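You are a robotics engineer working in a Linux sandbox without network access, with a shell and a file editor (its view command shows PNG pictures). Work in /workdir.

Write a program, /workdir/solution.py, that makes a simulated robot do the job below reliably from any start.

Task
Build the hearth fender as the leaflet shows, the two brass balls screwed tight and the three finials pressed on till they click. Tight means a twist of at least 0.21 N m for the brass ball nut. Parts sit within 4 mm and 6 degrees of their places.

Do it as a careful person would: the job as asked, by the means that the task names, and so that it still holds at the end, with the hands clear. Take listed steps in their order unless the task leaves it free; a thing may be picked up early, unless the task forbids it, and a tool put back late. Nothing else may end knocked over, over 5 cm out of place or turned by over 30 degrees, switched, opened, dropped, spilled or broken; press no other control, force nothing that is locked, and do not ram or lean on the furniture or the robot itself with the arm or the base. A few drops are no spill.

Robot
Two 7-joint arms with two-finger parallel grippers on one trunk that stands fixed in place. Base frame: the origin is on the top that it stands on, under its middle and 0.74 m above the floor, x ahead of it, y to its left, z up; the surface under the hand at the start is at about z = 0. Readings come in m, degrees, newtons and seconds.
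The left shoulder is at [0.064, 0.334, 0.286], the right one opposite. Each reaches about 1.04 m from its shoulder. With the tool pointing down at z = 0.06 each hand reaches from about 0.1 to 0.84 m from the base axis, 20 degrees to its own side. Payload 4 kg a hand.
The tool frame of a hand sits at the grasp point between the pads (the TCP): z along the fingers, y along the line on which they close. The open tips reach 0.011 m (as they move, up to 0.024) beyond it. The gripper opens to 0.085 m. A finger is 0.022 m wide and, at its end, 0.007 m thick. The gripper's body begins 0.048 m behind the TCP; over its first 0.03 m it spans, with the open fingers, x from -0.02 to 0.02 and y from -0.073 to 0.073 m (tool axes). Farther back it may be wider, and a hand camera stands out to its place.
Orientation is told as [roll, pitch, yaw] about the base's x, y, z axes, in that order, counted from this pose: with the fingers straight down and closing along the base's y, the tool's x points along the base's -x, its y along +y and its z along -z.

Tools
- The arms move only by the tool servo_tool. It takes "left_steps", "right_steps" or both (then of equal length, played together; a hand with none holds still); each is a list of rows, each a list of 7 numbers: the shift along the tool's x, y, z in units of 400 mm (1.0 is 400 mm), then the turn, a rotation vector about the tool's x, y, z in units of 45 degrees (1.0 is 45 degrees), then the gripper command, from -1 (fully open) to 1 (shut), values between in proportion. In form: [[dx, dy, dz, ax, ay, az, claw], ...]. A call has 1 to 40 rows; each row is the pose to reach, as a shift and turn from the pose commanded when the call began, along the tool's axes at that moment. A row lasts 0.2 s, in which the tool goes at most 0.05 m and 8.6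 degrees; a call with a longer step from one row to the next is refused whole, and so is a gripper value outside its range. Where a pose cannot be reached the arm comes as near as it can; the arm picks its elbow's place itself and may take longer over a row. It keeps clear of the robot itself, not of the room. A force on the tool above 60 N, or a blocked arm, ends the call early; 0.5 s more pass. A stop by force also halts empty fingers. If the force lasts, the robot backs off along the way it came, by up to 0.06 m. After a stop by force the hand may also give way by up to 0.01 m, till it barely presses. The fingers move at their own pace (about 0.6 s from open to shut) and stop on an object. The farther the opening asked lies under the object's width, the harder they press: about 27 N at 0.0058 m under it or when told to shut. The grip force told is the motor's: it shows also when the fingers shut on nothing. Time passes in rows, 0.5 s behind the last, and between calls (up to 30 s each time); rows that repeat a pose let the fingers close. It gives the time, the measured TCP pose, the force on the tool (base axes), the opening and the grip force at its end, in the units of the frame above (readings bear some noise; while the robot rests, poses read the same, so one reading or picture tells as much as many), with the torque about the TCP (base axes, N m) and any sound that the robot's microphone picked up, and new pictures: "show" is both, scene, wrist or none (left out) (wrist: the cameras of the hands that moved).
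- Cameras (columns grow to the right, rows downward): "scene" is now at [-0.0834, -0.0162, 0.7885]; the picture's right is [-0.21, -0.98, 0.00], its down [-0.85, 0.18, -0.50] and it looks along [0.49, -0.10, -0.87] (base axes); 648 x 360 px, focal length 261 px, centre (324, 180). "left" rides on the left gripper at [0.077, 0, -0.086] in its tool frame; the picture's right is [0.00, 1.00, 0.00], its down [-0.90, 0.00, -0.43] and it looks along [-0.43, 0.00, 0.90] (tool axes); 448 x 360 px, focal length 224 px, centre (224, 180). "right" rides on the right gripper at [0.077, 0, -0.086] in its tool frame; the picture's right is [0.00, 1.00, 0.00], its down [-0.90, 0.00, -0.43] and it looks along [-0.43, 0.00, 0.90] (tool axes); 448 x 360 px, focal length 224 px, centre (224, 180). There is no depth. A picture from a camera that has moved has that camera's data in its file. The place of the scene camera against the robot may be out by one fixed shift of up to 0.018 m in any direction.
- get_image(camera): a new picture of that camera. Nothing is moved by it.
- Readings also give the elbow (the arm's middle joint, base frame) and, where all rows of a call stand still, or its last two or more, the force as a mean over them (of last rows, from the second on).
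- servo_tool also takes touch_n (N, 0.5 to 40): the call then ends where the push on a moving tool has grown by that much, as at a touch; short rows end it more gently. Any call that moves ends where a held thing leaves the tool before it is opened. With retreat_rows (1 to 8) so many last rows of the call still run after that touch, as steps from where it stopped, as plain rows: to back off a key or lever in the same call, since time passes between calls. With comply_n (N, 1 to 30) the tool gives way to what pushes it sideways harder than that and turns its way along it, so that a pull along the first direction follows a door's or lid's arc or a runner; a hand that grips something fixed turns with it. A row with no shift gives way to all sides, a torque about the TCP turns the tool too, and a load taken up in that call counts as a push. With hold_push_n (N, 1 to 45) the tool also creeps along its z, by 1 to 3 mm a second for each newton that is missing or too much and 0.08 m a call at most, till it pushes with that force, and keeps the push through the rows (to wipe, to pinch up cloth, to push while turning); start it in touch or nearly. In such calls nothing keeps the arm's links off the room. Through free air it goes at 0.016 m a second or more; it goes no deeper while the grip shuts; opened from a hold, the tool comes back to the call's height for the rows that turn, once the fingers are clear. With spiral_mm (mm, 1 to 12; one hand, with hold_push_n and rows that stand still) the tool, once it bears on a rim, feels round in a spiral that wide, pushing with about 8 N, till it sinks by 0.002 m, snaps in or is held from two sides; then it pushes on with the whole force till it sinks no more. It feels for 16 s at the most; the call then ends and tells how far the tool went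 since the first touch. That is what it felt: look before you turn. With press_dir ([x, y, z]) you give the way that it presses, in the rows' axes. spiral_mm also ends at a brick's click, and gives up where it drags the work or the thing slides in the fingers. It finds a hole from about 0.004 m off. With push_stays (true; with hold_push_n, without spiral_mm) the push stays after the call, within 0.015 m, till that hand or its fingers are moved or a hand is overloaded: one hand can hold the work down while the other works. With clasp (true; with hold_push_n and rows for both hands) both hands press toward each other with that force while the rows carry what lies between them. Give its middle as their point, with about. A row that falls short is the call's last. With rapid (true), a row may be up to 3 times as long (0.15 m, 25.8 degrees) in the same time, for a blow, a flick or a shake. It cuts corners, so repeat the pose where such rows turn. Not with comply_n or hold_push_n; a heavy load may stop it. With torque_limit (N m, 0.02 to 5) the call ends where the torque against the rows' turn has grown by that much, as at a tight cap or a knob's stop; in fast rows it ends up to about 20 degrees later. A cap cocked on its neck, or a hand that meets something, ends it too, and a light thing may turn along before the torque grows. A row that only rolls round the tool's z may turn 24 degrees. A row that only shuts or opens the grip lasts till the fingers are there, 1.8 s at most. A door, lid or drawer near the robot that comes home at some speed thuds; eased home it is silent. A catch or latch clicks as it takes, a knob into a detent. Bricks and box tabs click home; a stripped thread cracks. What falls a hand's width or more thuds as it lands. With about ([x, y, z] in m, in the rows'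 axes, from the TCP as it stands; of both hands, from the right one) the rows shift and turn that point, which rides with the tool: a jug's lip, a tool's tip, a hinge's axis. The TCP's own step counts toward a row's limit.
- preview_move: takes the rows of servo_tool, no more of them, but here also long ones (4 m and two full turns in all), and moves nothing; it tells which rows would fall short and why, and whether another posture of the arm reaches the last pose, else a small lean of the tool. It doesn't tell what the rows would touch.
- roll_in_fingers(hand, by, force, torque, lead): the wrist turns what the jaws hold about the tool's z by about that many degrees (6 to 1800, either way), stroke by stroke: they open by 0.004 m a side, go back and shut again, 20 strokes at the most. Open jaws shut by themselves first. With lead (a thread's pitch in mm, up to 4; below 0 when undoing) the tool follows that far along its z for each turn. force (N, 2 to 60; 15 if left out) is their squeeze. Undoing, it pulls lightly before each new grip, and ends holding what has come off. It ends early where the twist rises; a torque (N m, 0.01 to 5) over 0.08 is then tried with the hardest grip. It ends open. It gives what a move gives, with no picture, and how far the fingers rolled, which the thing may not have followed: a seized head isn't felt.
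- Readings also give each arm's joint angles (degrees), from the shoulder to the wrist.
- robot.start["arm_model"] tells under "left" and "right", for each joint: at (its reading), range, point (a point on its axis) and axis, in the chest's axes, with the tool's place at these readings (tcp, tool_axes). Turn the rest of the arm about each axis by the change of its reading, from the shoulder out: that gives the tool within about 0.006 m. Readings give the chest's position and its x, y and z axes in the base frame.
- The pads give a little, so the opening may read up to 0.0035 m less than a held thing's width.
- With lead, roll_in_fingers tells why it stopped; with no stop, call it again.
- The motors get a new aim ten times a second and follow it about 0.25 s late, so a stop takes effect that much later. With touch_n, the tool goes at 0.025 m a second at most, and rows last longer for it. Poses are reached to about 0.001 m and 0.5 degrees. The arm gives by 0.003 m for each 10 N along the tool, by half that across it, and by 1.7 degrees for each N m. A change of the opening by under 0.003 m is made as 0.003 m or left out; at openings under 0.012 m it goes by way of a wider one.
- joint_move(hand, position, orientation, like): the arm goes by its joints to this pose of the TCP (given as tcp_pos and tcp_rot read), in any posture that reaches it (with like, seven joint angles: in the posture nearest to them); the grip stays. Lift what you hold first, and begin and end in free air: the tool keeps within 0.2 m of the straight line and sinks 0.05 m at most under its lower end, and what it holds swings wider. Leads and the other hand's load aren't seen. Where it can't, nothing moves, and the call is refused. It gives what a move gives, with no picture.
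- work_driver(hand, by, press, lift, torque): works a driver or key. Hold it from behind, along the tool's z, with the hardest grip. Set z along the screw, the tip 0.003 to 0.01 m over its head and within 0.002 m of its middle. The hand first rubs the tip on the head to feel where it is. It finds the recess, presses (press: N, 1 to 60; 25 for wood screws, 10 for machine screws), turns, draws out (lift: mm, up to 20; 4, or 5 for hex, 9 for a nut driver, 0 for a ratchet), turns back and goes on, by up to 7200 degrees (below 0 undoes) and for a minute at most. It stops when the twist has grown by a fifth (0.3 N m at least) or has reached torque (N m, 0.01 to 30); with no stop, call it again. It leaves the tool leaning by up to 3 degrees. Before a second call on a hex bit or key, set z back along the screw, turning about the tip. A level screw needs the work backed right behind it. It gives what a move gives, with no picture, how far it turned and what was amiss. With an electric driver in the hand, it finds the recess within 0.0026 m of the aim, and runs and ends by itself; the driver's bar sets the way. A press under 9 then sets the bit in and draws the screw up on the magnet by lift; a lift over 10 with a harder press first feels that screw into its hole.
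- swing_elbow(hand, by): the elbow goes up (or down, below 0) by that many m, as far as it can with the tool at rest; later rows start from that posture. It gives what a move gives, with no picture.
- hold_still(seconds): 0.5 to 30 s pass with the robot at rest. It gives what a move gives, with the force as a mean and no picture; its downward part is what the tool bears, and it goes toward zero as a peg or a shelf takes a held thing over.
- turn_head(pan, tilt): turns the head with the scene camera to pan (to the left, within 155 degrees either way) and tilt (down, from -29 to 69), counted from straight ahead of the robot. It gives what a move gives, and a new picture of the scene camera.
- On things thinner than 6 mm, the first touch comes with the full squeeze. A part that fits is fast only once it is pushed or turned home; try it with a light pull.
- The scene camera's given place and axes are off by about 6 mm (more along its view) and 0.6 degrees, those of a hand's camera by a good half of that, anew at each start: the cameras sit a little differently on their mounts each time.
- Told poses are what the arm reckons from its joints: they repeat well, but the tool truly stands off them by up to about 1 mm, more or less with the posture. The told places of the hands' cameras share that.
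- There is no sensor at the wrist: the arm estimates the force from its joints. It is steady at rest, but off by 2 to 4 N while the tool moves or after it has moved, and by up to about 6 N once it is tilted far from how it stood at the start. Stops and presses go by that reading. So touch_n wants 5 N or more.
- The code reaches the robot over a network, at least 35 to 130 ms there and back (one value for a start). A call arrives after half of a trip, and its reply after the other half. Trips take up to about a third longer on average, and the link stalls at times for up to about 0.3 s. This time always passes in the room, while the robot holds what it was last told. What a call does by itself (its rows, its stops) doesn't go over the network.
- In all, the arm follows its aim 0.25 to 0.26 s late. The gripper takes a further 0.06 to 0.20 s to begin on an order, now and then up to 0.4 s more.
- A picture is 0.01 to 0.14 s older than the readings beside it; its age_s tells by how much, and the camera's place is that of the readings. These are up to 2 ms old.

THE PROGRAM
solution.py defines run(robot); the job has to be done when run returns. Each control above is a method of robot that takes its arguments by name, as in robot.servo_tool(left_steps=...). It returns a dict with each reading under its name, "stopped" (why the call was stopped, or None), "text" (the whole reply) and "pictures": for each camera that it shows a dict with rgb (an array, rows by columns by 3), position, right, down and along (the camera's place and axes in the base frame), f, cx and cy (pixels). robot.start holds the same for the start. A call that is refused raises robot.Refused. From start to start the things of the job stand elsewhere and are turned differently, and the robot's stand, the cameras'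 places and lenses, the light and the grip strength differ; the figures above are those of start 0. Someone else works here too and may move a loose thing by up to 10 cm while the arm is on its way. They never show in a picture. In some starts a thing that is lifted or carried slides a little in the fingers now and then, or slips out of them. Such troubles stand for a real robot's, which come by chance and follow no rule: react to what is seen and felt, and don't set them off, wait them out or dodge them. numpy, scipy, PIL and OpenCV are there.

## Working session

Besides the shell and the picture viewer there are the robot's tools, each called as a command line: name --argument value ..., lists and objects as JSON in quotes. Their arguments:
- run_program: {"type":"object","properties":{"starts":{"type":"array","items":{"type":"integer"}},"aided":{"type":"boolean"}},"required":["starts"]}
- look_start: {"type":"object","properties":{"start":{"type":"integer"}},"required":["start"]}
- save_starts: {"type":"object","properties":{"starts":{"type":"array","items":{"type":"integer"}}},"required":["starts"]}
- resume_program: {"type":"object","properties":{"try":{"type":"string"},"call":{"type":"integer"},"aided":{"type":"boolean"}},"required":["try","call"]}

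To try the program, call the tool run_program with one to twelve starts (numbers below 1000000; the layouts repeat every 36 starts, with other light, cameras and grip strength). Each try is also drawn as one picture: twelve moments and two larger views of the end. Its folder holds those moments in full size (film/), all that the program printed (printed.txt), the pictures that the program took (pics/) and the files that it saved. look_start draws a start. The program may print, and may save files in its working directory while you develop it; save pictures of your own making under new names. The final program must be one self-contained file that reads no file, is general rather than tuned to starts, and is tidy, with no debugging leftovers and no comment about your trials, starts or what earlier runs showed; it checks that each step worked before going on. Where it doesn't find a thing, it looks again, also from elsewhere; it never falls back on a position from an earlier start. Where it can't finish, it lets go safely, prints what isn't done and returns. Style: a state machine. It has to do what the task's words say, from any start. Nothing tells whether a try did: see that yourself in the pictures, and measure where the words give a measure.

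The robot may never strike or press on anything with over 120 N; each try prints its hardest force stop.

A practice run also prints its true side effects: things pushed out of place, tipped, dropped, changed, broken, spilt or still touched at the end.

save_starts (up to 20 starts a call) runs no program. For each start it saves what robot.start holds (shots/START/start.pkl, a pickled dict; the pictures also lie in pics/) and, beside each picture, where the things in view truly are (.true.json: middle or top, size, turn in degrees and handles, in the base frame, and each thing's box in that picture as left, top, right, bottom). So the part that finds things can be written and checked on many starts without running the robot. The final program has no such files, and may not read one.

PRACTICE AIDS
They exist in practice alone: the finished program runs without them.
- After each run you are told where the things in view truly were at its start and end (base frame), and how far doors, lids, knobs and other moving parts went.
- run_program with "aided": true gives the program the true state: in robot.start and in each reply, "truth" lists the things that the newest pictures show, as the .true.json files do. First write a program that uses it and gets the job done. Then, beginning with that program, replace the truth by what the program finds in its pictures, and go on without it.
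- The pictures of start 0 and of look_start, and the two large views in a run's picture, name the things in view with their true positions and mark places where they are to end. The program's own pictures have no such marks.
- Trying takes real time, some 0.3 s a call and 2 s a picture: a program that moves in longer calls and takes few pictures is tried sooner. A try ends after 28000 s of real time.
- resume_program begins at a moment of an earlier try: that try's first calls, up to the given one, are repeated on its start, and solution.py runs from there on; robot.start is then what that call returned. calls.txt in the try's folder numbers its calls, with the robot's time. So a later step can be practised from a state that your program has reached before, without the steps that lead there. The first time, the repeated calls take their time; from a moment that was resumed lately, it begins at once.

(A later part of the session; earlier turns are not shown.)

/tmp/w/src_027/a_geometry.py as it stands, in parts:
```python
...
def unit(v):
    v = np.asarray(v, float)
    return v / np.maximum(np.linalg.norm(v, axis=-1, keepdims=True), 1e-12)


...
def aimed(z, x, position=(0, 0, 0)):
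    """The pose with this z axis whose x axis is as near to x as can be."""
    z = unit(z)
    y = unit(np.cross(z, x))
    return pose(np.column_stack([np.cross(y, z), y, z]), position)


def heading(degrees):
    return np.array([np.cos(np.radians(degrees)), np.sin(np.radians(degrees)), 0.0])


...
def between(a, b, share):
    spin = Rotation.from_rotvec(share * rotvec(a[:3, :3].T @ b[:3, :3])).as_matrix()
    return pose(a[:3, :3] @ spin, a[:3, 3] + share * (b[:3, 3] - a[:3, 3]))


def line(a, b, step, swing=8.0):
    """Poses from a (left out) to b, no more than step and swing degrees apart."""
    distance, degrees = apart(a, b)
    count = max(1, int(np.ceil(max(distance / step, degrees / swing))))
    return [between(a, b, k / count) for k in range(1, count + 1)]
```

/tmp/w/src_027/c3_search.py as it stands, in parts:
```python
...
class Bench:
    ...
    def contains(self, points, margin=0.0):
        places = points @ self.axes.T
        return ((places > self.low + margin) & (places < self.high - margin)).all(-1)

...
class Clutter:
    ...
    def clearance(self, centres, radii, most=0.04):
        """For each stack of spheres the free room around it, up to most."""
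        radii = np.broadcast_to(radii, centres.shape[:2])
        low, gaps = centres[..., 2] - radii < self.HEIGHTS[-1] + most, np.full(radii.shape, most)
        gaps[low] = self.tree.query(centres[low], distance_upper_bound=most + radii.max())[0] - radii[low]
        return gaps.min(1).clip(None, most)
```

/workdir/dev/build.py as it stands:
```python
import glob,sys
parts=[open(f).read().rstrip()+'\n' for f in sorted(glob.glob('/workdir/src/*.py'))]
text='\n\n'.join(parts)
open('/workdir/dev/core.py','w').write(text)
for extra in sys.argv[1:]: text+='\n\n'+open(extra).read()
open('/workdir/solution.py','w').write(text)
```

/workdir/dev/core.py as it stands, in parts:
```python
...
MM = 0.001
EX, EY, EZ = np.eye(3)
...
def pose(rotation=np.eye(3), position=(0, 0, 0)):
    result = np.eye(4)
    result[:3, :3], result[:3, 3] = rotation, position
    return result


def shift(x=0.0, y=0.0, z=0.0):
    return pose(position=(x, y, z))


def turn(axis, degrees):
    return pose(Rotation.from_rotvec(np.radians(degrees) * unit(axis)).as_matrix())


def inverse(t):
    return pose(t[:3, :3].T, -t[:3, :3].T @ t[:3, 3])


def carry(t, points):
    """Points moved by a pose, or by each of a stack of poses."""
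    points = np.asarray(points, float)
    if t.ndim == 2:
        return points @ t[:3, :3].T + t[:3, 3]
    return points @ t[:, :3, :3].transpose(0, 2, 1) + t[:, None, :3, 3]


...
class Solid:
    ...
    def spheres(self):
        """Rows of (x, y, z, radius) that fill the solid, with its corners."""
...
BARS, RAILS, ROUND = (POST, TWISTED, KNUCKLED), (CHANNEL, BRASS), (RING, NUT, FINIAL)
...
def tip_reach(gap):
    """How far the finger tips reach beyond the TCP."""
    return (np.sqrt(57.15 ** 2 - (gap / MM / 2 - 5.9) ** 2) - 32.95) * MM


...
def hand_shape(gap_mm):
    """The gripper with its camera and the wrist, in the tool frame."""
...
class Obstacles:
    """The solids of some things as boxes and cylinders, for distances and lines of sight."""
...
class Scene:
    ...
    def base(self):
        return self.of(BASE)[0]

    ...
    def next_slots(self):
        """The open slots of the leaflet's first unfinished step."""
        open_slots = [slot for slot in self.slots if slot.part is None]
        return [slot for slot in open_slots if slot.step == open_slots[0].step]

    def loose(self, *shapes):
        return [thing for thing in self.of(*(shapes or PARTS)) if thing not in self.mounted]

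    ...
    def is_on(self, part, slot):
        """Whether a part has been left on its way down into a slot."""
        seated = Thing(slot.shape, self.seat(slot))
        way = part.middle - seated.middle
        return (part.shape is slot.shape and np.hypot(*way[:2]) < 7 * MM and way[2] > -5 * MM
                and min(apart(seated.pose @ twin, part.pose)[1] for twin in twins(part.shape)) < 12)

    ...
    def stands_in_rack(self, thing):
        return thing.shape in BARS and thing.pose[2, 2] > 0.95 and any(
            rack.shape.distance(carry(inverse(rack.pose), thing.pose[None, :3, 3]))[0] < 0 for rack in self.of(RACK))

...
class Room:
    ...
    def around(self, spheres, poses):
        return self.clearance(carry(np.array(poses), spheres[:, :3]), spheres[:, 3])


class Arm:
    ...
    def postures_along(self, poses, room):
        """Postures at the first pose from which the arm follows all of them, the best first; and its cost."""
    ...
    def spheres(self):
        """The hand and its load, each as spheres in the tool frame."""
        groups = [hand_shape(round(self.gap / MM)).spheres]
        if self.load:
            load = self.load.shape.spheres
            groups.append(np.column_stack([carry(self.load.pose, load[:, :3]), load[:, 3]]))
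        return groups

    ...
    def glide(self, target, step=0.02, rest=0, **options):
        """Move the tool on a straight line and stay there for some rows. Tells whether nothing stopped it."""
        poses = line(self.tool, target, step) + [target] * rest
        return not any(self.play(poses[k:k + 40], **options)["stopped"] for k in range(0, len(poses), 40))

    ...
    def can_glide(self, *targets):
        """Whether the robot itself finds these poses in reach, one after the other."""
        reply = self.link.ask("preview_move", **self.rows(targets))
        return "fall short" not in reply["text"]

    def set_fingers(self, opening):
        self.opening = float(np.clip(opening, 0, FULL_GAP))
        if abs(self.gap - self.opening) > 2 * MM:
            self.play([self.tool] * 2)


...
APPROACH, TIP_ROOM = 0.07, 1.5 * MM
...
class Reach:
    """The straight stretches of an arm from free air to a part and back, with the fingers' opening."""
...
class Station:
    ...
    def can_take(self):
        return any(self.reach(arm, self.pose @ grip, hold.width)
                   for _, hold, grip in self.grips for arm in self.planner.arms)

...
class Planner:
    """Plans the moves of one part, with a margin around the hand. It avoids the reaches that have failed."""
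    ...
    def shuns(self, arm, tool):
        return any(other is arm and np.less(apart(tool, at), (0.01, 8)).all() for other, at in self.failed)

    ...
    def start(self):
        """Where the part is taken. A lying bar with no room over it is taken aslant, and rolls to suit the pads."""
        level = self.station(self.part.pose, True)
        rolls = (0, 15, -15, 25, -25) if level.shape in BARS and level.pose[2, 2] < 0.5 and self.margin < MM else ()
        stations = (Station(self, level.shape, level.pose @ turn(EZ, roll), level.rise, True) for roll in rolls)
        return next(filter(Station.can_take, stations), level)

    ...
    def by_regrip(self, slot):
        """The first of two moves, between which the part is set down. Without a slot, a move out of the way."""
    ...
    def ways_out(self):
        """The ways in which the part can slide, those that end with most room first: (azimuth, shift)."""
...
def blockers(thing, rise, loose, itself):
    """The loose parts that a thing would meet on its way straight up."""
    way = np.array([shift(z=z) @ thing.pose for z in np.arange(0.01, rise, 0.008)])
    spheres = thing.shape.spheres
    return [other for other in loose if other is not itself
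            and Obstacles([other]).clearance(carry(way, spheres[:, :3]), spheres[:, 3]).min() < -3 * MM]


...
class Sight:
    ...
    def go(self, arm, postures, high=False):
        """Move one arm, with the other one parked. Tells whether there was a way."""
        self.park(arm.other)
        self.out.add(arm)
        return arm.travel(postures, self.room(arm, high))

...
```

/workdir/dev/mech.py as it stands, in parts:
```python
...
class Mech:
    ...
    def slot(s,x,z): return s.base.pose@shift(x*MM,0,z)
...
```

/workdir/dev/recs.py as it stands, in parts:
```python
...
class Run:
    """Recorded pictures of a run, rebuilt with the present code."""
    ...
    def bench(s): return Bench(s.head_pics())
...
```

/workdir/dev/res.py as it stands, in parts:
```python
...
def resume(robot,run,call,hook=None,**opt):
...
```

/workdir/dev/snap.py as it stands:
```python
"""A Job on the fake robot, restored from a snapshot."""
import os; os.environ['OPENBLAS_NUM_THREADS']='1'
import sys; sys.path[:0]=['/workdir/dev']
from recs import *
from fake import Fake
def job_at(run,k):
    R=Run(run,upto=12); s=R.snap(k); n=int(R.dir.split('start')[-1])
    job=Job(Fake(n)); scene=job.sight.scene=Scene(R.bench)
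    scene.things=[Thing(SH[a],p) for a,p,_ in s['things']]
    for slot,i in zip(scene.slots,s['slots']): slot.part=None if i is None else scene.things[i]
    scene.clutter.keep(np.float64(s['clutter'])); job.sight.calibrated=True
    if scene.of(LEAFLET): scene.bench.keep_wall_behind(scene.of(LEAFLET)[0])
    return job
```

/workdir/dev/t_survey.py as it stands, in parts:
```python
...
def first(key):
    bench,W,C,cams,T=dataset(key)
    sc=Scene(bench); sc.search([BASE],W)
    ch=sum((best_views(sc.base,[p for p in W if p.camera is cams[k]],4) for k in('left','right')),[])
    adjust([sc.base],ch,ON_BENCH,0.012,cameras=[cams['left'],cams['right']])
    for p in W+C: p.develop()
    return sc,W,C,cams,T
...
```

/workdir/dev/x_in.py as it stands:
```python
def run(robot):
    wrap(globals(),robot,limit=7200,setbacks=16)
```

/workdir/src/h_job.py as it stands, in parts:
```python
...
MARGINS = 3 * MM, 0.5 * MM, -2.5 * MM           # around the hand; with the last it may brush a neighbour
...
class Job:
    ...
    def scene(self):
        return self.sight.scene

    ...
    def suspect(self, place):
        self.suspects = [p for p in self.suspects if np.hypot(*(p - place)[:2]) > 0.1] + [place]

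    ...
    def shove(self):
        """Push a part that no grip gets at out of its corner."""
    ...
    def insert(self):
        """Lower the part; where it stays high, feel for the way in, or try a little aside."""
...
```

View /workdir/runs/027_start248/film.png

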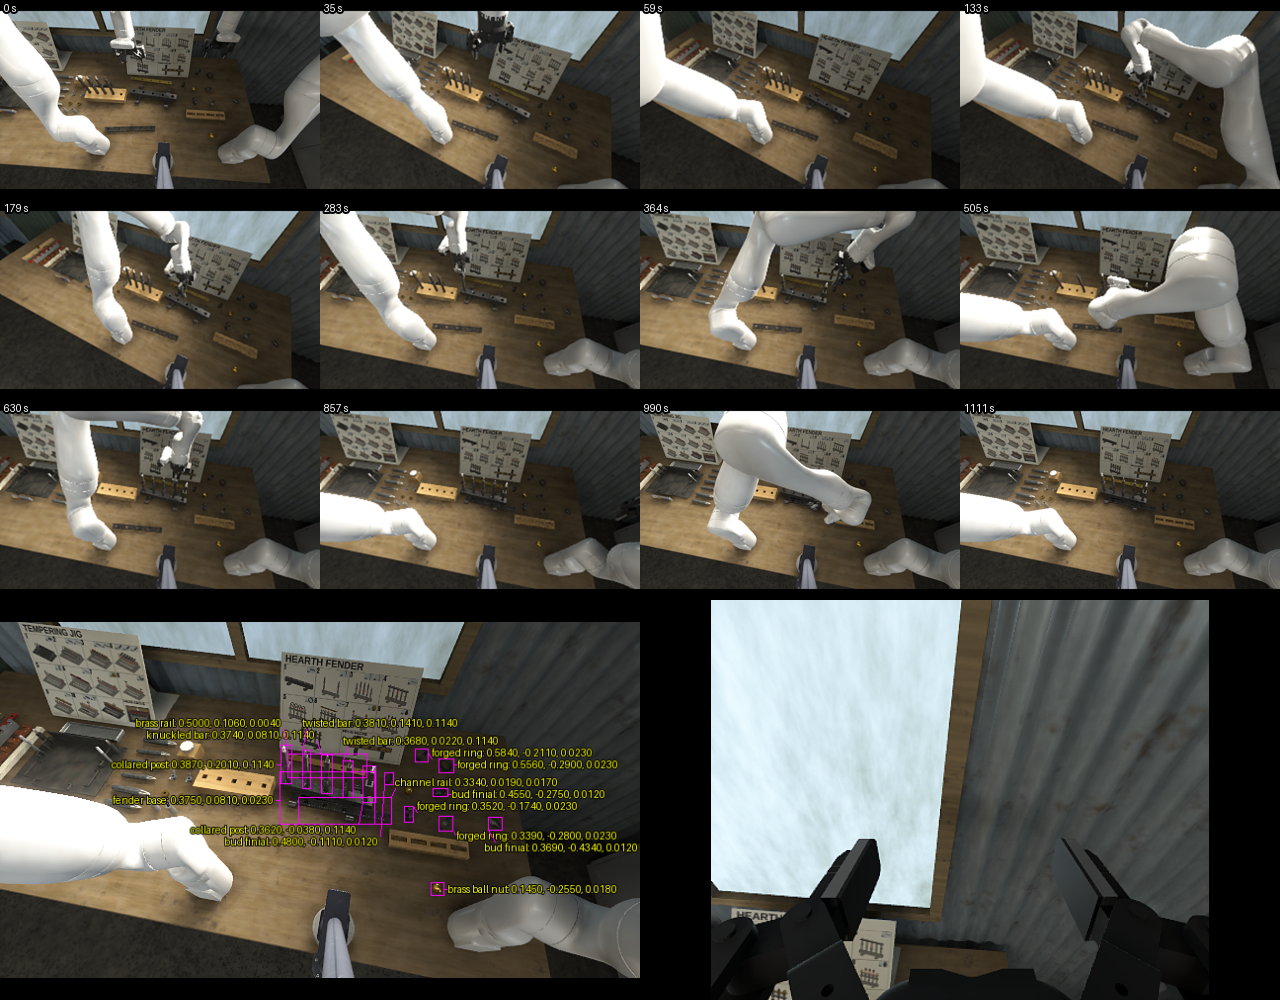

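```bash
cd /workdir; cat > dev/x_t2.py <<'E'
def run(robot):
    import sys; sys.path.insert(0,'/workdir/dev')
    import res,core
    res.resume(robot,'027_start241',635,None,limit=1500,setbacks=5)
E
python3 dev/build.py dev/x_t2.py; cat /tmp/w/mc1.py
```

```text
"""Parts that have rolled against something: is there a move?"""
import sys,time; sys.path[:0]=['/workdir/dev','/tmp/w']
from snap import *
np.set_printoptions(precision=3,suppress=True,linewidth=150)
run,name,count=sys.argv[1],sys.argv[2],int(sys.argv[3]); shape=SH[name]
R=Run(run,upto=12)
for k in range(len(R.snaps))[::-1]:
    job=job_at(run,k); sc=job.scene
    if sc.next_slots and sc.next_slots[0].shape is shape and sc.loose(shape): break
slots=sc.next_slots; part=sc.loose(shape)[0]
for p in sc.loose(shape)[1:]: sc.things.remove(p)
rng=np.random.default_rng(int(run[-3:])); others=sc.without(part)
solid=others+[MAST]+[a.body(a.q)[0] for a in job.arms]+list(sc.bench.walls)
lying=[r for r in rests(shape) if abs(r[2,2])<0.8]
ok=0;n=0
while n<count:
    p=sc.base.middle*(1,1,0)+np.append(rng.normal(0,0.12,2),0); d=heading(rng.uniform(0,360))
    at=turn(EZ,rng.uniform(0,360))@lying[rng.integers(len(lying))]
    part.pose=shift(*p)@at
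    if gap(part,solid)<0.005 or not sc.bench.contains(p,0.02): continue
    for step in range(250):
        part.pose=shift(*d*0.001)@part.pose
        if gap(part,solid)<0.0005: break
    else: continue
    if not sc.bench.contains(part.middle,0.0): continue
    n+=1; job.detours=1; t=time.process_time()
    for margin in MARGINS:
        m=next(job.moves(slots,margin),None) if len(sys.argv)<5 else Planner(sc,job.arms,part,[],margin).start.can_take()
        if m: break
    if not m:
        P=Planner(sc,job.arms,part,[],MARGINS[1]); push=P.shove() or Planner(sc,job.arms,part,[],MARGINS[2]).shove()
        print('   can_take',P.start.can_take(),'ways',len(P.ways_out()),'shove',push and (push.arm.side,push.poses[1][:3,3],push.poses[1][:3,2],(push.poses[2]-push.poses[1])[:3,3]),'rel',carry(inverse(sc.base.pose),part.middle))
    if m and len(sys.argv)>4: continue
    near=min(solid,key=lambda o:gap(part,[o])).shape.name
    print(run,name,part.middle,near,'%.0fs'%(time.process_time()-t),'NONE' if not m else '%.1f %s %s %.0f'%(margin*1000,'slot' if m.slot else 'aside','',m.hold.width*1000),flush=True)
```

resume_program --try "027_start241" --call 635 --aided true

```text
start 241: the program ran to its end; ended at 1991 s after 249 calls; force stops 0; side effects: none; picture: runs/028_start241/film.png
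truly, at the start (base frame, m): fender base middle [0.342, -0.029, 0.023], turned 91.0 degrees; collared post middle [0.379, 0.327, 0.106], turned -85.0 degrees; twisted bar middle [0.375, 0.375, 0.106], turned -85.0 degrees; knuckled bar middle [0.526, 0.274, 0.013], turned -137.0 degrees; twisted bar middle [0.387, 0.231, 0.106], turned -85.0 degrees; collared post middle [0.383, 0.279, 0.106], turned -85.0 degrees; channel rail middle [0.115, 0.025, 0.006], turned 74.0 degrees; brass rail middle [0.497, -0.02, 0.004], turned -90.0 degrees; forged ring middle [0.433, -0.102, 0.023], turned -175.0 degrees; forged ring middle [0.478, -0.257, 0.023], turned -90.0 degrees; forged ring middle [0.133, -0.245, 0.023], turned -34.0 degrees; forged ring middle [0.356, -0.448, 0.023], turned -9.0 degrees; brass ball nut middle [0.235, -0.075, 0.018], turned -166.0 degrees; bud finial middle [0.42, -0.232, 0.012], turned 129.0 degrees; bud finial middle [0.155, -0.363, 0.012], turned 52.0 degrees; bud finial middle [0.433, -0.322, 0.012], turned 39.0 degrees
truly, at the end (base frame, m): fender base middle [0.342, -0.029, 0.023], turned 91.0 degrees; collared post middle [0.344, -0.15, 0.114], turned -89.0 degrees; twisted bar middle [0.343, -0.089, 0.114], turned -179.0 degrees; knuckled bar middle [0.342, -0.03, 0.114], turned 1.0 degrees; twisted bar middle [0.34, 0.031, 0.114], turned -89.0 degrees; collared post middle [0.338, 0.091, 0.114], turned 180.0 degrees; channel rail middle [0.342, -0.029, 0.14], turned 91.0 degrees; brass rail middle [0.341, -0.029, 0.194], turned -88.0 degrees; forged ring middle [0.341, 0.0, 0.165], turned -89.0 degrees; forged ring middle [0.342, -0.059, 0.165], turned -89.0 degrees; forged ring middle [0.34, 0.061, 0.165], turned 91.0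 degrees; forged ring middle [0.343, -0.119, 0.165], turned 92.0 degrees; brass ball nut middle [0.261, -0.202, 0.015], turned 175.0 degrees; bud finial middle [0.342, -0.03, 0.219], turned -72.0 degrees; bud finial middle [0.34, 0.032, 0.219], turned -163.0 degrees; bud finial middle [0.343, -0.089, 0.219], turned -105.0 degrees
placed 16 setbacks 3 cpu 41 real 777 calls 884 mem 235
```

```bash
cd /workdir; grep -n "^== \|SETBACK\|PRINT\|heard" runs/028_start241/log.txt | grep -v "look_again\|choose\|approach\|== grip\|== lift\|== bring\|== align" | cut -c1-180 | head -70; cat runs/027_start241/printed.txt | tail -5; grep -n "PRINT\|== screw\|roll_" runs/027_start241/log.txt | cut -c1-260 | sed -n 10,30p
```

```text
2:== study cpu 4 real 0
50:== insert cpu 8 real 89
56:== click cpu 8 real 101
58:  #677 servo r t1570 [0.3442, -0.0877, 0.2216] [-0.1, -0.1, 121.1] F [-0.8, -2.3, 26.6] g 0.0236 {'hold_push_n': 26} heard: snap
60:== release cpu 8 real 113
64:PRINT Step 8: a bud finial is in place
75:!! SETBACK the bud finial is not where it was
77:PRINT Setback: the bud finial is not where it was
78:== recover cpu 14 real 155
101:== study cpu 15 real 187
136:== set_down cpu 22 real 255
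142:== release cpu 22 real 263
145:== verify cpu 22 real 269
153:== study cpu 22 real 283
171:!! SETBACK the bud finial is not where it was
173:PRINT Setback: the bud finial is not where it was
174:== recover cpu 25 real 320
195:== study cpu 27 real 351
238:== insert cpu 32 real 434
244:== click cpu 32 real 448
252:== withdraw cpu 32 real 499
268:== insert cpu 33 real 516
274:== click cpu 33 real 530
282:== withdraw cpu 33 real 574
284:!! SETBACK the bud finial does not go in
285:PRINT Setback: the bud finial does not go in
286:== recover cpu 33 real 578
287:== put_aside cpu 33 real 578
294:== set_down cpu 33 real 601
300:== release cpu 33 real 609
303:== verify cpu 33 real 615
325:== study cpu 36 real 648
366:== insert cpu 41 real 732
372:== click cpu 41 real 746
373:  #879 servo r t1977 [0.3266, 0.0313, 0.2224] [0.1, -45.5, 1.1] F [0.3, 0.2, 12.2] g 0.0228 {'hold_push_n': 18} heard: snap
375:== release cpu 41 real 752
379:PRINT Step 8: a bud finial is in place
384:PRINT The fender is built.
placed 16 setbacks 9 cpu 320 real 5522 calls 1351 mem 392
600:PRINT Step 5: a forged ring is in place
644:PRINT Step 6: a brass rail is in place
706:== screw cpu 161 real 2064
707:  #488 roll_ l t1051 [0.3441, -0.1489, 0.2361] [0.0, -0.2, -58.9] F [-0.8, 1.3, -0.1] g 0.0441  fingers rolled: 870.0 / strokes: 6
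708:  #489 roll_ l t1111 [0.3455, -0.1493, 0.2343] [-0.6, -0.3, -59.1] F [0.3, 0.2, -0.2] g 0.0441  fingers rolled: 720.0 / strokes: 5
709:  #490 roll_ l t1177 [0.3441, -0.147, 0.2329] [0.8, -0.1, 110.7] F [0.5, 0.7, -1.1] g 0.0445  fingers rolled: 578.0 / strokes: 6 / stopped: the twist at the wrist rose to the torque asked for
714:PRINT Step 7: a brass ball nut is in place
795:== screw cpu 169 real 2630
796:  #548 roll_ r t1344 [0.3381, 0.0896, 0.235] [0.7, 0.2, 31.3] F [0.3, -0.3, -0.8] g 0.0452  fingers rolled: 960.0 / strokes: 6
797:  #549 roll_ r t1407 [0.3393, 0.0892, 0.2326] [0.5, -0.1, 31.2] F [0.3, 0.8, -0.2] g 0.0452  fingers rolled: 720.0 / strokes: 5
798:  #550 roll_ r t1463 [0.3385, 0.0898, 0.2307] [-0.2, -0.8, 124.6] F [-1.2, 0.5, -1.1] g 0.0452  fingers rolled: 476.0 / strokes: 5 / stopped: the twist at the wrist rose to the torque asked for
802:PRINT Step 7: a brass ball nut is in place
870:PRINT Step 8: a bud finial is in place
986:PRINT Setback: the bud finial does not go in
1049:PRINT Setback: the bud finial is not where it was
1150:PRINT Setback: the bud finial does not go in
1267:PRINT Setback: the bud finial does not go in
1386:PRINT Setback: the bud finial does not go in
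1505:PRINT Setback: the bud finial does not go in
1624:PRINT Setback: the bud finial does not go in
1740:PRINT Setback: the bud finial does not go in
```

View /workdir/runs/028_start241/film.png

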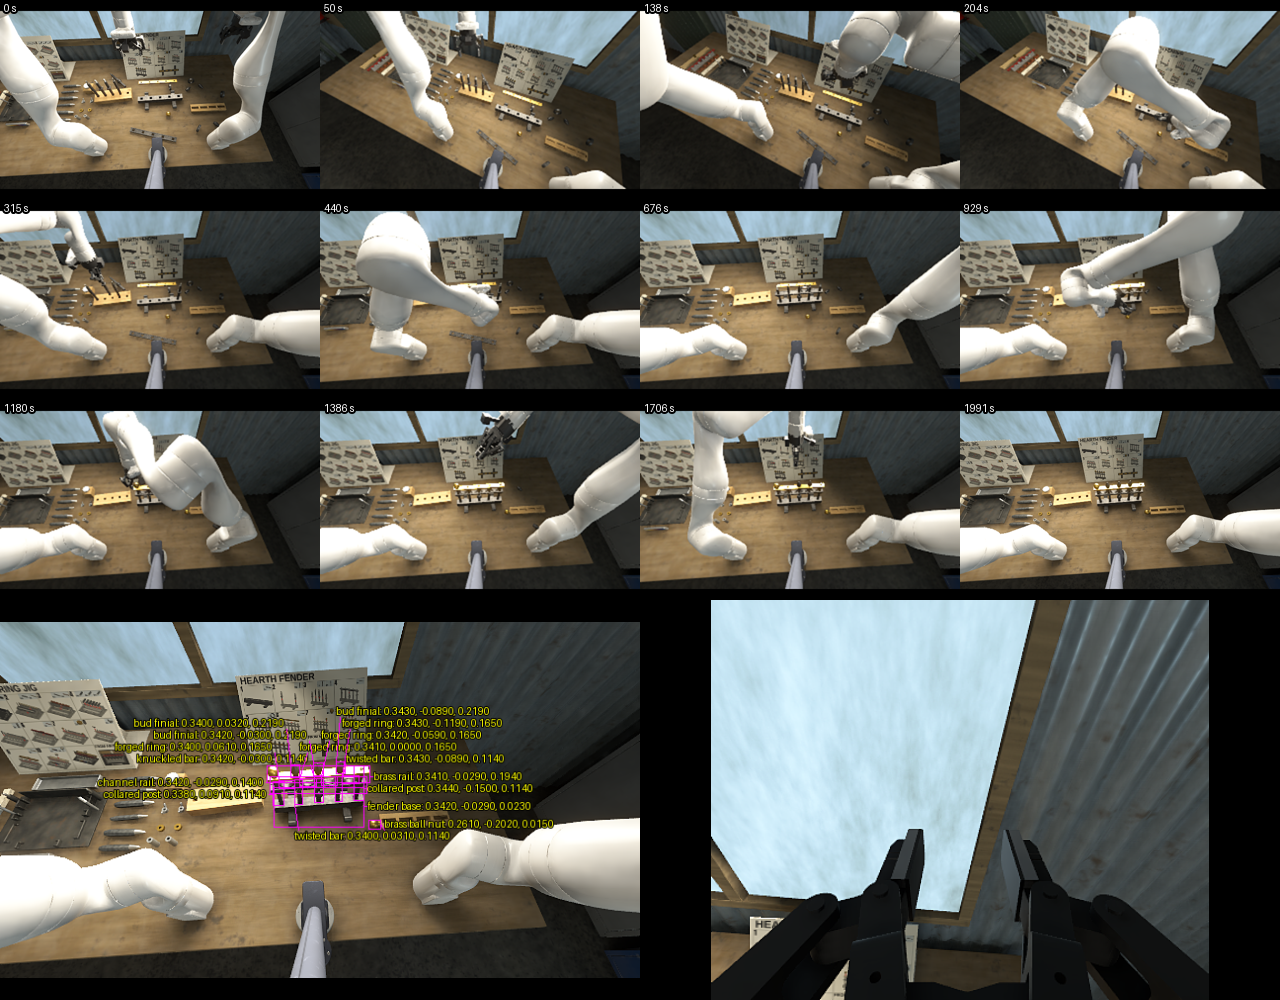

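View /workdir/runs/027_start241/film.png

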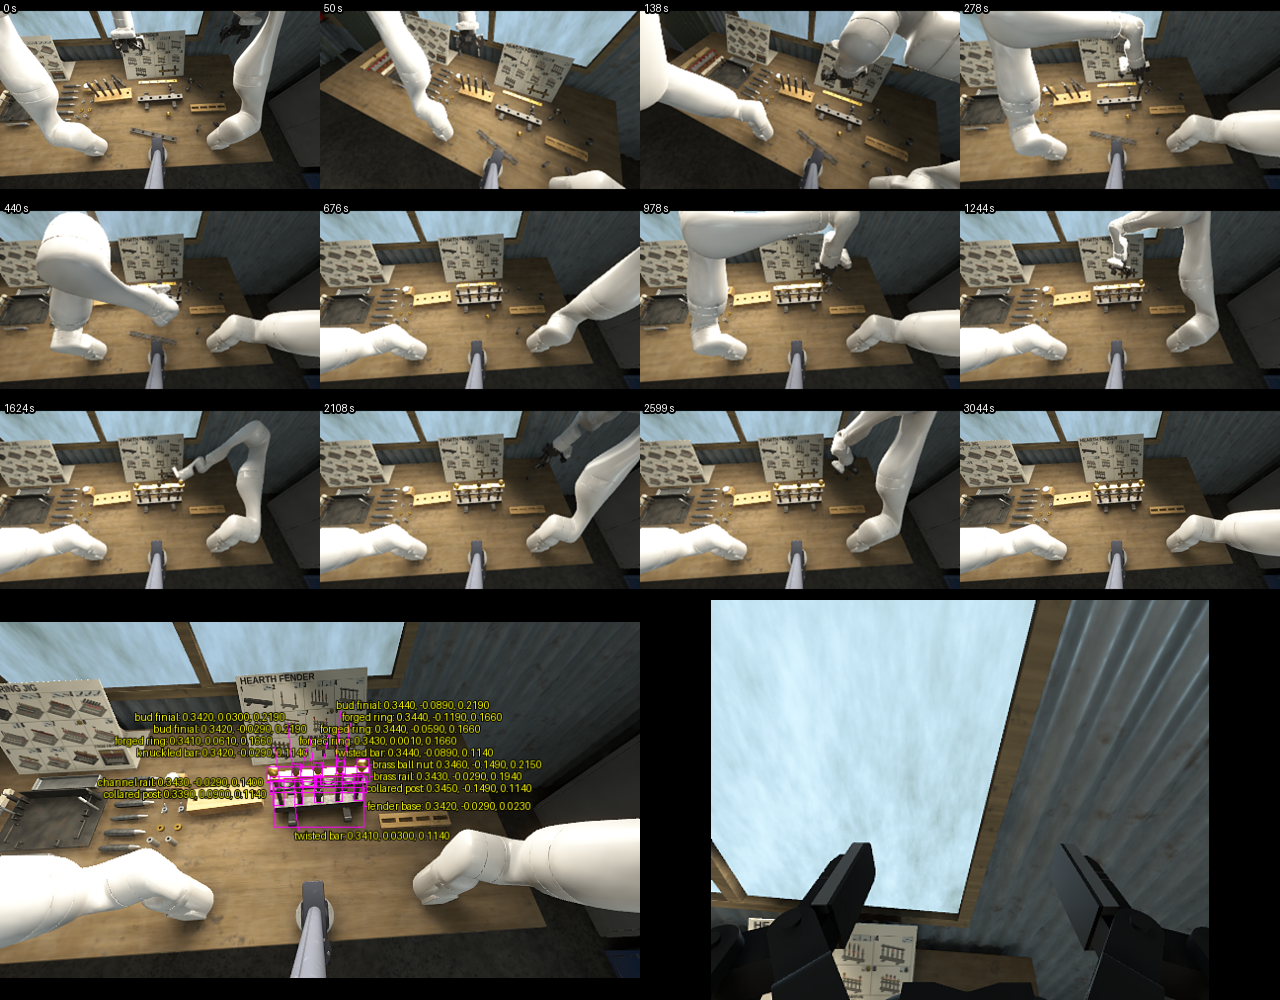

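```bash
cd /workdir; cat > dev/x_t2.py <<'E'
def run(robot):
    import sys; sys.path.insert(0,'/workdir/dev')
    import res,core
    def hook(job):
        real=job.clicks
        def clicks():
            if job.move.arm.load: return False
            return real()
        job.clicks=clicks; job.finish=lambda:None
    res.resume(robot,'027_start241',635,hook,limit=400,setbacks=3,stop=lambda job:len(job.scene.mounted)>=15)
E
python3 dev/build.py dev/x_t2.py
```

```text
(no output)
```

resume_program --try "027_start241" --call 635 --aided true

```text
start 241: the program ran to its end; ended at 1589 s after 50 calls; force stops 0; side effects: none; picture: runs/029_start241/film.png
truly, at the start (base frame, m): fender base middle [0.342, -0.029, 0.023], turned 91.0 degrees; collared post middle [0.379, 0.327, 0.106], turned -85.0 degrees; twisted bar middle [0.375, 0.375, 0.106], turned -85.0 degrees; knuckled bar middle [0.526, 0.274, 0.013], turned -137.0 degrees; twisted bar middle [0.387, 0.231, 0.106], turned -85.0 degrees; collared post middle [0.383, 0.279, 0.106], turned -85.0 degrees; channel rail middle [0.115, 0.025, 0.006], turned 74.0 degrees; brass rail middle [0.497, -0.02, 0.004], turned -90.0 degrees; forged ring middle [0.433, -0.102, 0.023], turned -175.0 degrees; forged ring middle [0.478, -0.257, 0.023], turned -90.0 degrees; forged ring middle [0.133, -0.245, 0.023], turned -34.0 degrees; forged ring middle [0.356, -0.448, 0.023], turned -9.0 degrees; brass ball nut middle [0.235, -0.075, 0.018], turned -166.0 degrees; bud finial middle [0.42, -0.232, 0.012], turned 129.0 degrees; bud finial middle [0.155, -0.363, 0.012], turned 52.0 degrees; bud finial middle [0.433, -0.322, 0.012], turned 39.0 degrees
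truly, at the end (base frame, m): fender base middle [0.342, -0.029, 0.023], turned 91.0 degrees; collared post middle [0.344, -0.15, 0.114], turned -89.0 degrees; twisted bar middle [0.343, -0.089, 0.114], turned -179.0 degrees; knuckled bar middle [0.342, -0.03, 0.114], turned 1.0 degrees; twisted bar middle [0.34, 0.031, 0.114], turned -89.0 degrees; collared post middle [0.339, 0.091, 0.114], turned 179.0 degrees; channel rail middle [0.342, -0.029, 0.14], turned 91.0 degrees; brass rail middle [0.342, -0.029, 0.194], turned -89.0 degrees; forged ring middle [0.342, 0.0, 0.165], turned -89.0 degrees; forged ring middle [0.343, -0.059, 0.165], turned -89.0 degrees; forged ring middle [0.341, 0.06, 0.165], turned 92.0 degrees; forged ring middle [0.344, -0.119, 0.165], turned 92.0 degrees; brass ball nut middle [0.261, -0.202, 0.015], turned 175.0 degrees; bud finial middle [0.342, -0.03, 0.219], turned -72.0 degrees; bud finial middle [0.155, -0.363, 0.012], turned 52.0 degrees; bud finial middle [0.343, -0.089, 0.219], turned -97.0 degrees
placed 15 setbacks 0 cpu 6 real 145 calls 685 mem 235
```

```bash
cd /workdir; sed -n '/^== insert/,$p' runs/029_start241/log.txt | cut -c1-220 | head -40
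```

```text
== insert cpu 6 real 93
  #672 servo r t1564 [0.3425, -0.0896, 0.2779] [0.0, 0.1, -163.6] F [-0.1, -1.6, -0.8] g 0.0228  
  #673 servo r t1567 [0.3431, -0.089, 0.2504] [0.0, 0.0, -163.6] F [1.2, -0.3, -1.7] g 0.0228 {'touch_n': 8} 
  #674 servo r t1567 [0.343, -0.089, 0.248] [0.0, 0.0, -163.0] F [1.4, -0.4, -1.2] g 0.0228 {'touch_n': 8} 
  #675 servo r t1570 [0.3436, -0.0883, 0.2327] [0.0, 0.1, -163.6] F [0.2, 0.9, -0.3] g 0.022 {'touch_n': 8} stopped in row 8 (right hand): TOUCH
  height 0.5
== click cpu 6 real 105
  #676 servo r t1573 [0.3428, -0.0891, 0.2456] [-0.1, 0.1, -163.6] F [0.5, -0.2, -1.2] g 0.022 {'touch_n': 8} 
  #677 servo r t1575 [0.3433, -0.0882, 0.2327] [0.4, -0.1, -163.6] F [-0.8, 0.9, 0.2] g 0.022 {'touch_n': 8} 
  #678 servo r t1576 [0.3433, -0.0884, 0.2318] [0.4, -0.1, -163.6] F [-1.0, 1.0, -1.2] g 0.0405  
  #679 servo r t1580 [0.3436, -0.0881, 0.3102] [0.4, 0.0, -163.6] F [0.8, 0.1, 0.0] g 0.0405 {'touch_n': 15} 
== thumb cpu 6 real 127
  #680 servo r t1581 [0.3436, -0.0881, 0.3101] [0.4, 0.0, -163.6] F [0.8, 0.1, 0.0] g 0.0  
  #681 servo r t1583 [0.3425, -0.089, 0.284] [0.4, -0.1, -163.6] F [-0.6, 0.0, -0.3] g 0.0  
  #682 servo r t1585 [0.3437, -0.0882, 0.2651] [0.3, 0.2, -163.6] F [-0.4, -1.4, -0.2] g 0.0 {'touch_n': 8} stopped in row 9 (right hand): TOUCH
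  #683 servo r t1587 [0.3449, -0.0879, 0.2635] [0.1, 0.8, -163.6] F [-0.1, -2.3, 17.6] g 0.0 {'hold_push_n': 18} heard: snap
  #684 servo r t1588 [0.3438, -0.0882, 0.264] [0.2, 0.4, -163.6] F [0.3, -0.9, 4.9] g 0.0 {'hold_push_n': 3} 
  #685 servo r t1589 [0.343, -0.0895, 0.3011] [0.5, -0.1, -163.6] F [0.5, 0.2, -1.3] g 0.0  
PRINT Step 8: a bud finial is in place
== look_again cpu 6 real 145
== choose cpu 6 real 145
```

```bash
cd /workdir; nproc; cat > /tmp/w/mc2.py <<'E'
"""A rail in the trough beside the beam: is there a move?"""
import sys,time; sys.path[:0]=['/workdir/dev','/tmp/w']
from snap import *
np.set_printoptions(precision=3,suppress=True,linewidth=150)
run,name=sys.argv[1],sys.argv[2]; shape=SH[name]
R=Run(run,upto=12)
for k in range(len(R.snaps))[::-1]:
    job=job_at(run,k); sc=job.scene
    if sc.next_slots and sc.next_slots[0].shape is shape and sc.loose(shape): break
slots=sc.next_slots; part=sc.loose(shape)[0]
print('rel',inverse(sc.base.pose)@part.pose,sc.base.middle)
def trough(off,y):
    s=np.sign(off) or 1; a=abs(off)
    if a<=60: at=shift(a*MM,y*MM,10*MM)
    elif a<95:
        t=np.arctan(10/(80-(a-140))); at=shift((a-140)*MM,y*MM,0)@turn(EY,-np.degrees(t))@shift(0.14)
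    else:
        t=np.arctan(10/(a+140-100)); at=shift((a+140)*MM,y*MM,0)@turn(EY,np.degrees(t))@shift(-0.14)
    return sc.base.pose@(at if s>0 else turn(EZ,180)@shift(0,-2*y*MM)@at)
for y in map(float,sys.argv[3].split(',')):
  for off in map(float,sys.argv[4].split(',')):
    part.pose=trough(off,y); t=time.process_time()
    for margin in MARGINS:
        P=Planner(sc,job.arms,part,[],margin); m=P.start.can_take()
        if m: break
    out='take %.1f'%(margin*1000) if m else ''
    if not m:
        P=Planner(sc,job.arms,part,[],MARGINS[1]); push=P.shove() or Planner(sc,job.arms,part,[],MARGINS[2]).shove()
        out=('ways',len(P.ways_out()),'shove',push and (push.arm.side,carry(inverse(sc.base.pose),push.poses[1][:3,3]),push.poses[1][:3,2],(push.poses[2]-push.poses[1])[:3,3]))
    print(run,name,y,off,out,'%.0fs'%(time.process_time()-t),flush=True)
E
python3 dev/build.py dev/rec.py dev/x_in.py
(timeout 100 python3 /tmp/w/mc2.py 027_start248 "channel rail" 33 0,40,-40,65,-65,110,-110,150 > /tmp/w/o1 2>&1 & timeout 100 python3 /tmp/w/mc2.py 027_start248 "channel rail" -33 0,40,-40,65,-65,110,-110,150 > /tmp/w/o2 2>&1; wait); cat /tmp/w/o1 /tmp/w/o2
```

```text
2
rel [[-0.997  0.013 -0.081  0.066]
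 [-0.014 -1.     0.019 -0.034]
 [-0.08   0.02   0.997  0.011]
 [ 0.     0.     0.     1.   ]] [0.374 0.079 0.023]
027_start248 channel rail 33.0 0.0 ('ways', 0, 'shove', None) 2s
027_start248 channel rail 33.0 40.0 ('ways', 0, 'shove', None) 2s
027_start248 channel rail 33.0 -40.0 ('ways', 0, 'shove', None) 2s
027_start248 channel rail 33.0 65.0 ('ways', 0, 'shove', None) 2s
027_start248 channel rail 33.0 -65.0 ('ways', 0, 'shove', None) 2s
027_start248 channel rail 33.0 110.0 take 0.5 1s
027_start248 channel rail 33.0 -110.0 take 0.5 1s
027_start248 channel rail 33.0 150.0 take 3.0 0s
rel [[-0.997  0.013 -0.081  0.066]
 [-0.014 -1.     0.019 -0.034]
 [-0.08   0.02   0.997  0.011]
 [ 0.     0.     0.     1.   ]] [0.374 0.079 0.023]
027_start248 channel rail -33.0 0.0 ('ways', 0, 'shove', None) 2s
027_start248 channel rail -33.0 40.0 ('ways', 0, 'shove', None) 2s
027_start248 channel rail -33.0 -40.0 ('ways', 13, 'shove', ('left', array([-0.005, -0.11 ,  0.04 ]), array([ 0.29 ,  0.29 , -0.912]), array([0.072, 0.   , 0.   ]))) 10s
027_start248 channel rail -33.0 65.0 ('ways', 0, 'shove', None) 2s
027_start248 channel rail -33.0 -65.0 ('ways', 24, 'shove', ('right', array([-0.164, -0.117,  0.043]), array([ 0.29 ,  0.29 , -0.912]), array([ 0.047, -0.174,  0.   ]))) 20s
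027_start248 channel rail -33.0 110.0 take -2.5 1s
027_start248 channel rail -33.0 -110.0 ('ways', 19, 'shove', ('left', array([-0.043, -0.123,  0.032]), array([ 0.29 ,  0.29 , -0.912]), array([0.072, 0.   , 0.   ]))) 36s
027_start248 channel rail -33.0 150.0 take 3.0 0s
```

```bash
cd /workdir; cat > /tmp/w/e2.py <<'E'
import sys; sys.path.insert(0,'/workdir/dev')
from ed import *
between('f_plans','    def ways_out(self):','def blockers(','''    def ways_out(self):
        """The shifts by which the part can slide, those that end with most room first; a long one goes lengthwise."""
        part, room, found = self.part, self.rooms[self.arms[0]], []
        centres, radii = carry(part.pose, part.shape.spheres[:, :3]), part.shape.spheres[:, 3]
        solids = room.things, room.body, room.column, self.scene.clutter
        slides = [(0.045 + ((part.middle - centres) @ way).max()) * way for way in map(heading, range(0, 360, 15))]
        if part.shape not in ROUND:
            slides = np.outer((0.08, -0.08), part.pose[:3, 0 if part.shape in RAILS else 2]).clip((-1, -1, 0))
        for slide in slides:
            stations = centres + np.linspace(0, 1, 12)[:, None, None] * slide
            free = np.min([s.clearance(stations, radii) for s in solids], 0)
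            if free.min() > min(free[0], 0) - 2 * MM and self.scene.bench.contains(part.middle + slide, 0.06):
                at_end = np.min([s.clearance(stations[-1][:, None], np.zeros(1)) for s in solids], 0)
                found.append((-at_end.mean(), len(found), slide))
        return [slide for _, _, slide in sorted(found)]

    def behind(self, azimuth):
        """Tool poses with the shut finger tips just behind the part, the easiest for a push first."""
        way, side, hand, tools = heading(azimuth), heading(azimuth + 90), hand_shape(0).spheres, []
        corners = carry(self.part.pose, self.part.shape.vertices)
        rear = (corners @ way).min()
        heights = corners[corners @ way < rear + 0.05, 2]
        axes = [-EZ] + [slope * heading(k) - EZ for slope in (0.45, 1, 1.7) for k in range(0, 360, 45)]
        for share, axis, x in itertools.product((0.2, 0.55), axes, (side, -side, way, -way)):
            tips = carry(aimed(axis, x), finger_ends(7 * MM, 0))
            tools.append(aimed(axis, x, (rear - (tips @ way).max() - 4 * MM) * way
                               + (self.part.middle - tips.mean(0)) @ side * side
                               + (heights.min() + share * np.ptp(heights) - tips[:, 2].min()) * EZ))
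        for solids, need in ((Obstacles([self.part]), 0), (self.rooms[self.arms[0]].things, self.margin)):
            centres = carry(np.reshape(tools, (-1, 4, 4)), hand[:, :3])
            tools = list(itertools.compress(tools, solids.clearance(centres, hand[:, 3], MM) > need))
        return tools

    def handles(self, slide, behind):
        """Tool poses and openings for a slide: round the leading end of a long part, or shut behind the part."""
        part, azimuth = self.part, round(np.degrees(np.arctan2(slide[1], slide[0])))
        if part.shape not in ROUND:
            end = part.middle + (np.ptp(part.shape.vertices, axis=0).max() / 2 - 0.015) * unit(slide)
            for slope, x in itertools.product((0, 0.45, 1), (slide, -slide)):
                tool = aimed(-slope * heading(azimuth) - EZ, x, end) @ shift(z=4 * MM - tip_reach(0.02))
                yield off_the_bench(tool, 0.02), 0.04
        for slant in (0, 15, -15, 30, -30) if part.shape in ROUND else (0,):
            yield from ((tool, 0) for tool in behind((azimuth + slant) % 360))

    def shove(self):
        """A reach that slides the part out of a corner."""
        behind = functools.cache(self.behind)
        for slide in self.ways_out():
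            for (tool, opening), arm in ((handle, arm) for handle in self.handles(slide, behind) for arm in self.arms):
                poses = [tool @ shift(z=-0.05), tool, shift(*slide) @ tool, shift(*slide) @ tool @ shift(z=-0.05)]
                way = poses[:1] + [p for a, b in zip(poses, poses[1:]) for p in line(a, b, 0.017)]
                if (all(map(arm.chain.spans, poses)) and not self.shuns(arm, tool)
                        and self.rooms[arm].around(hand_shape(round(opening / MM)).spheres, way).min() > self.margin):
                    postures, cost = arm.postures_along(way[::3] + way[-1:], self.rooms[arm])
                    if len(postures):
                        return Reach(arm, poses, postures, opening, cost)
        return None


''')
between('f_plans','def off_the_bench(','class Reach:','''def finger_ends(side, width):
    """The outer corners of the two finger tips in the tool frame, so far to each side."""
    return list(itertools.product((-11 * MM, 11 * MM), (-side, side), [tip_reach(width)]))


def off_the_bench(tool, width):
    """The tool, raised in the plane between its fingers where their tips would meet the bench."""
    corners, up = finger_ends(width / 2 + 14 * MM, width), EZ - tool[2, 1] * tool[:3, 1]
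    return shift(*up / up[2] * max(0.0, TIP_ROOM - carry(tool, corners)[:, 2].min())) @ tool


''')
between('h_job','    def shove(self):','    # ---- taking a part','''    def shove(self):
        """Push or pull a part that no grip can lift out of its corner."""
        scene, slots = self.scene, self.scene.next_slots
        parts = [part for part in scene.loose(*(slot.shape for slot in slots))
                 if not (scene.stands_in_rack(part) or any(scene.is_on(part, slot) for slot in slots))]
        for margin, part in itertools.product(MARGINS[1:], parts):
            planner = Planner(scene, self.arms, part, self.failed, margin)
            reach = not planner.by_regrip(None) and planner.shove()
            if reach:
                arm, (before, start, end, _) = reach.arm, reach.poses
                self.failed.append((arm, start))
                arm.set_fingers(reach.opening)
                if self.sight.go(arm, reach.postures) and arm.glide(before, rest=1) and arm.can_glide(start, end):
                    if arm.glide(start, 0.005, rest=1, touch_n=10):
                        arm.set_fingers(0)
                        arm.glide(end, 0.004, touch_n=10)
                        arm.set_fingers(reach.opening)
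                    arm.glide(arm.tool @ shift(z=-0.05), 0.01, touch_n=15)
                    self.suspect(carry(end @ inverse(start), part.middle))
                return self.look_again
        return self.survey

''')
E
python3 /tmp/w/e2.py; python3 dev/build.py dev/rec.py dev/x_in.py; grep -n "def clearance" -A12 src/c3_search.py; grep -n "def aimed" -A8 src/a_geometry.py
sed -i "s/(push.arm.side,/(push.arm.side,push.opening,/" /tmp/w/mc2.py
(timeout 100 python3 /tmp/w/mc2.py 027_start248 "channel rail" 33 0,20,40,-40,65,-65,85,-85 > /tmp/w/o1 2>&1 & timeout 100 python3 /tmp/w/mc2.py 027_start248 "channel rail" -33 0,20,40,-40,65,-65,85,-110 > /tmp/w/o2 2>&1; wait); cat /tmp/w/o1 /tmp/w/o2 | grep -v "^ \[\|^rel"
```

```text
433:    def clearance(self, centres, radii, most=0.04):
434-        """For each stack of spheres the free room around it, up to most."""
435-        radii = np.broadcast_to(radii, centres.shape[:2])
436-        low, gaps = centres[..., 2] - radii < self.HEIGHTS[-1] + most, np.full(radii.shape, most)
437-        gaps[low] = self.tree.query(centres[low], distance_upper_bound=most + radii.max())[0] - radii[low]
438-        return gaps.min(1).clip(None, most)
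62:def aimed(z, x, position=(0, 0, 0)):
63-    """The pose with this z axis whose x axis is as near to x as can be."""
64-    z = unit(z)
65-    y = unit(np.cross(z, x))
66-    return pose(np.column_stack([np.cross(y, z), y, z]), position)
67-
68-
69-def heading(degrees):
70-    return np.array([np.cos(np.radians(degrees)), np.sin(np.radians(degrees)), 0.0])
027_start248 channel rail 33.0 0.0 ('ways', 2, 'shove', ('left', 0, array([-0.166,  0.044,  0.037]), array([-0.5  , -0.5  , -0.707]), array([-0.008, -0.08 ,  0.   ]))) 2s
027_start248 channel rail 33.0 20.0 ('ways', 2, 'shove', ('left', 0, array([-0.146,  0.044,  0.038]), array([-0.5  , -0.5  , -0.707]), array([-0.008, -0.08 ,  0.   ]))) 2s
027_start248 channel rail 33.0 40.0 ('ways', 1, 'shove', ('left', 0, array([0.2  , 0.033, 0.037]), array([ 0.   ,  0.41 , -0.912]), array([0.008, 0.08 , 0.   ]))) 2s
027_start248 channel rail 33.0 -40.0 ('ways', 2, 'shove', ('left', 0, array([0.118, 0.04 , 0.039]), array([-0.29 ,  0.29 , -0.912]), array([0.008, 0.08 , 0.   ]))) 2s
027_start248 channel rail 33.0 65.0 ('ways', 0, 'shove', None) 2s
027_start248 channel rail 33.0 -65.0 ('ways', 1, 'shove', ('left', 0, array([0.08 , 0.039, 0.033]), array([-0.29 , -0.29 , -0.912]), array([0.008, 0.079, 0.005]))) 2s
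027_start248 channel rail 33.0 85.0 ('ways', 0, 'shove', None) 2s
027_start248 channel rail 33.0 -85.0 ('ways', 1, 'shove', ('left', 0, array([0.074, 0.04 , 0.034]), array([-0.29 ,  0.29 , -0.912]), array([0.008, 0.079, 0.006]))) 1s
027_start248 channel rail -33.0 0.0 ('ways', 1, 'shove', ('left', 0, array([-0.14 , -0.043,  0.038]), array([ 0.5  ,  0.5  , -0.707]), array([-0.008, -0.08 ,  0.   ]))) 2s
027_start248 channel rail -33.0 20.0 ('ways', 1, 'shove', ('right', 0, array([-0.138, -0.04 ,  0.039]), array([ 0.29 , -0.29 , -0.912]), array([-0.008, -0.08 ,  0.   ]))) 2s
027_start248 channel rail -33.0 40.0 ('ways', 1, 'shove', ('right', 0, array([-0.118, -0.04 ,  0.039]), array([ 0.29 , -0.29 , -0.912]), array([-0.008, -0.08 ,  0.   ]))) 2s
027_start248 channel rail -33.0 -40.0 ('ways', 1, 'shove', None) 2s
027_start248 channel rail -33.0 65.0 ('ways', 0, 'shove', None) 1s
027_start248 channel rail -33.0 -65.0 ('ways', 2, 'shove', ('left', 0, array([ 0.092, -0.043,  0.032]), array([ 0.41 ,  0.   , -0.912]), array([0.008, 0.079, 0.005]))) 2s
027_start248 channel rail -33.0 85.0 ('ways', 1, 'shove', ('right', 0, array([-0.066, -0.042,  0.033]), array([ 0.41 ,  0.   , -0.912]), array([-0.008, -0.079,  0.006]))) 2s
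027_start248 channel rail -33.0 -110.0 ('ways', 1, 'shove', None) 1s
```

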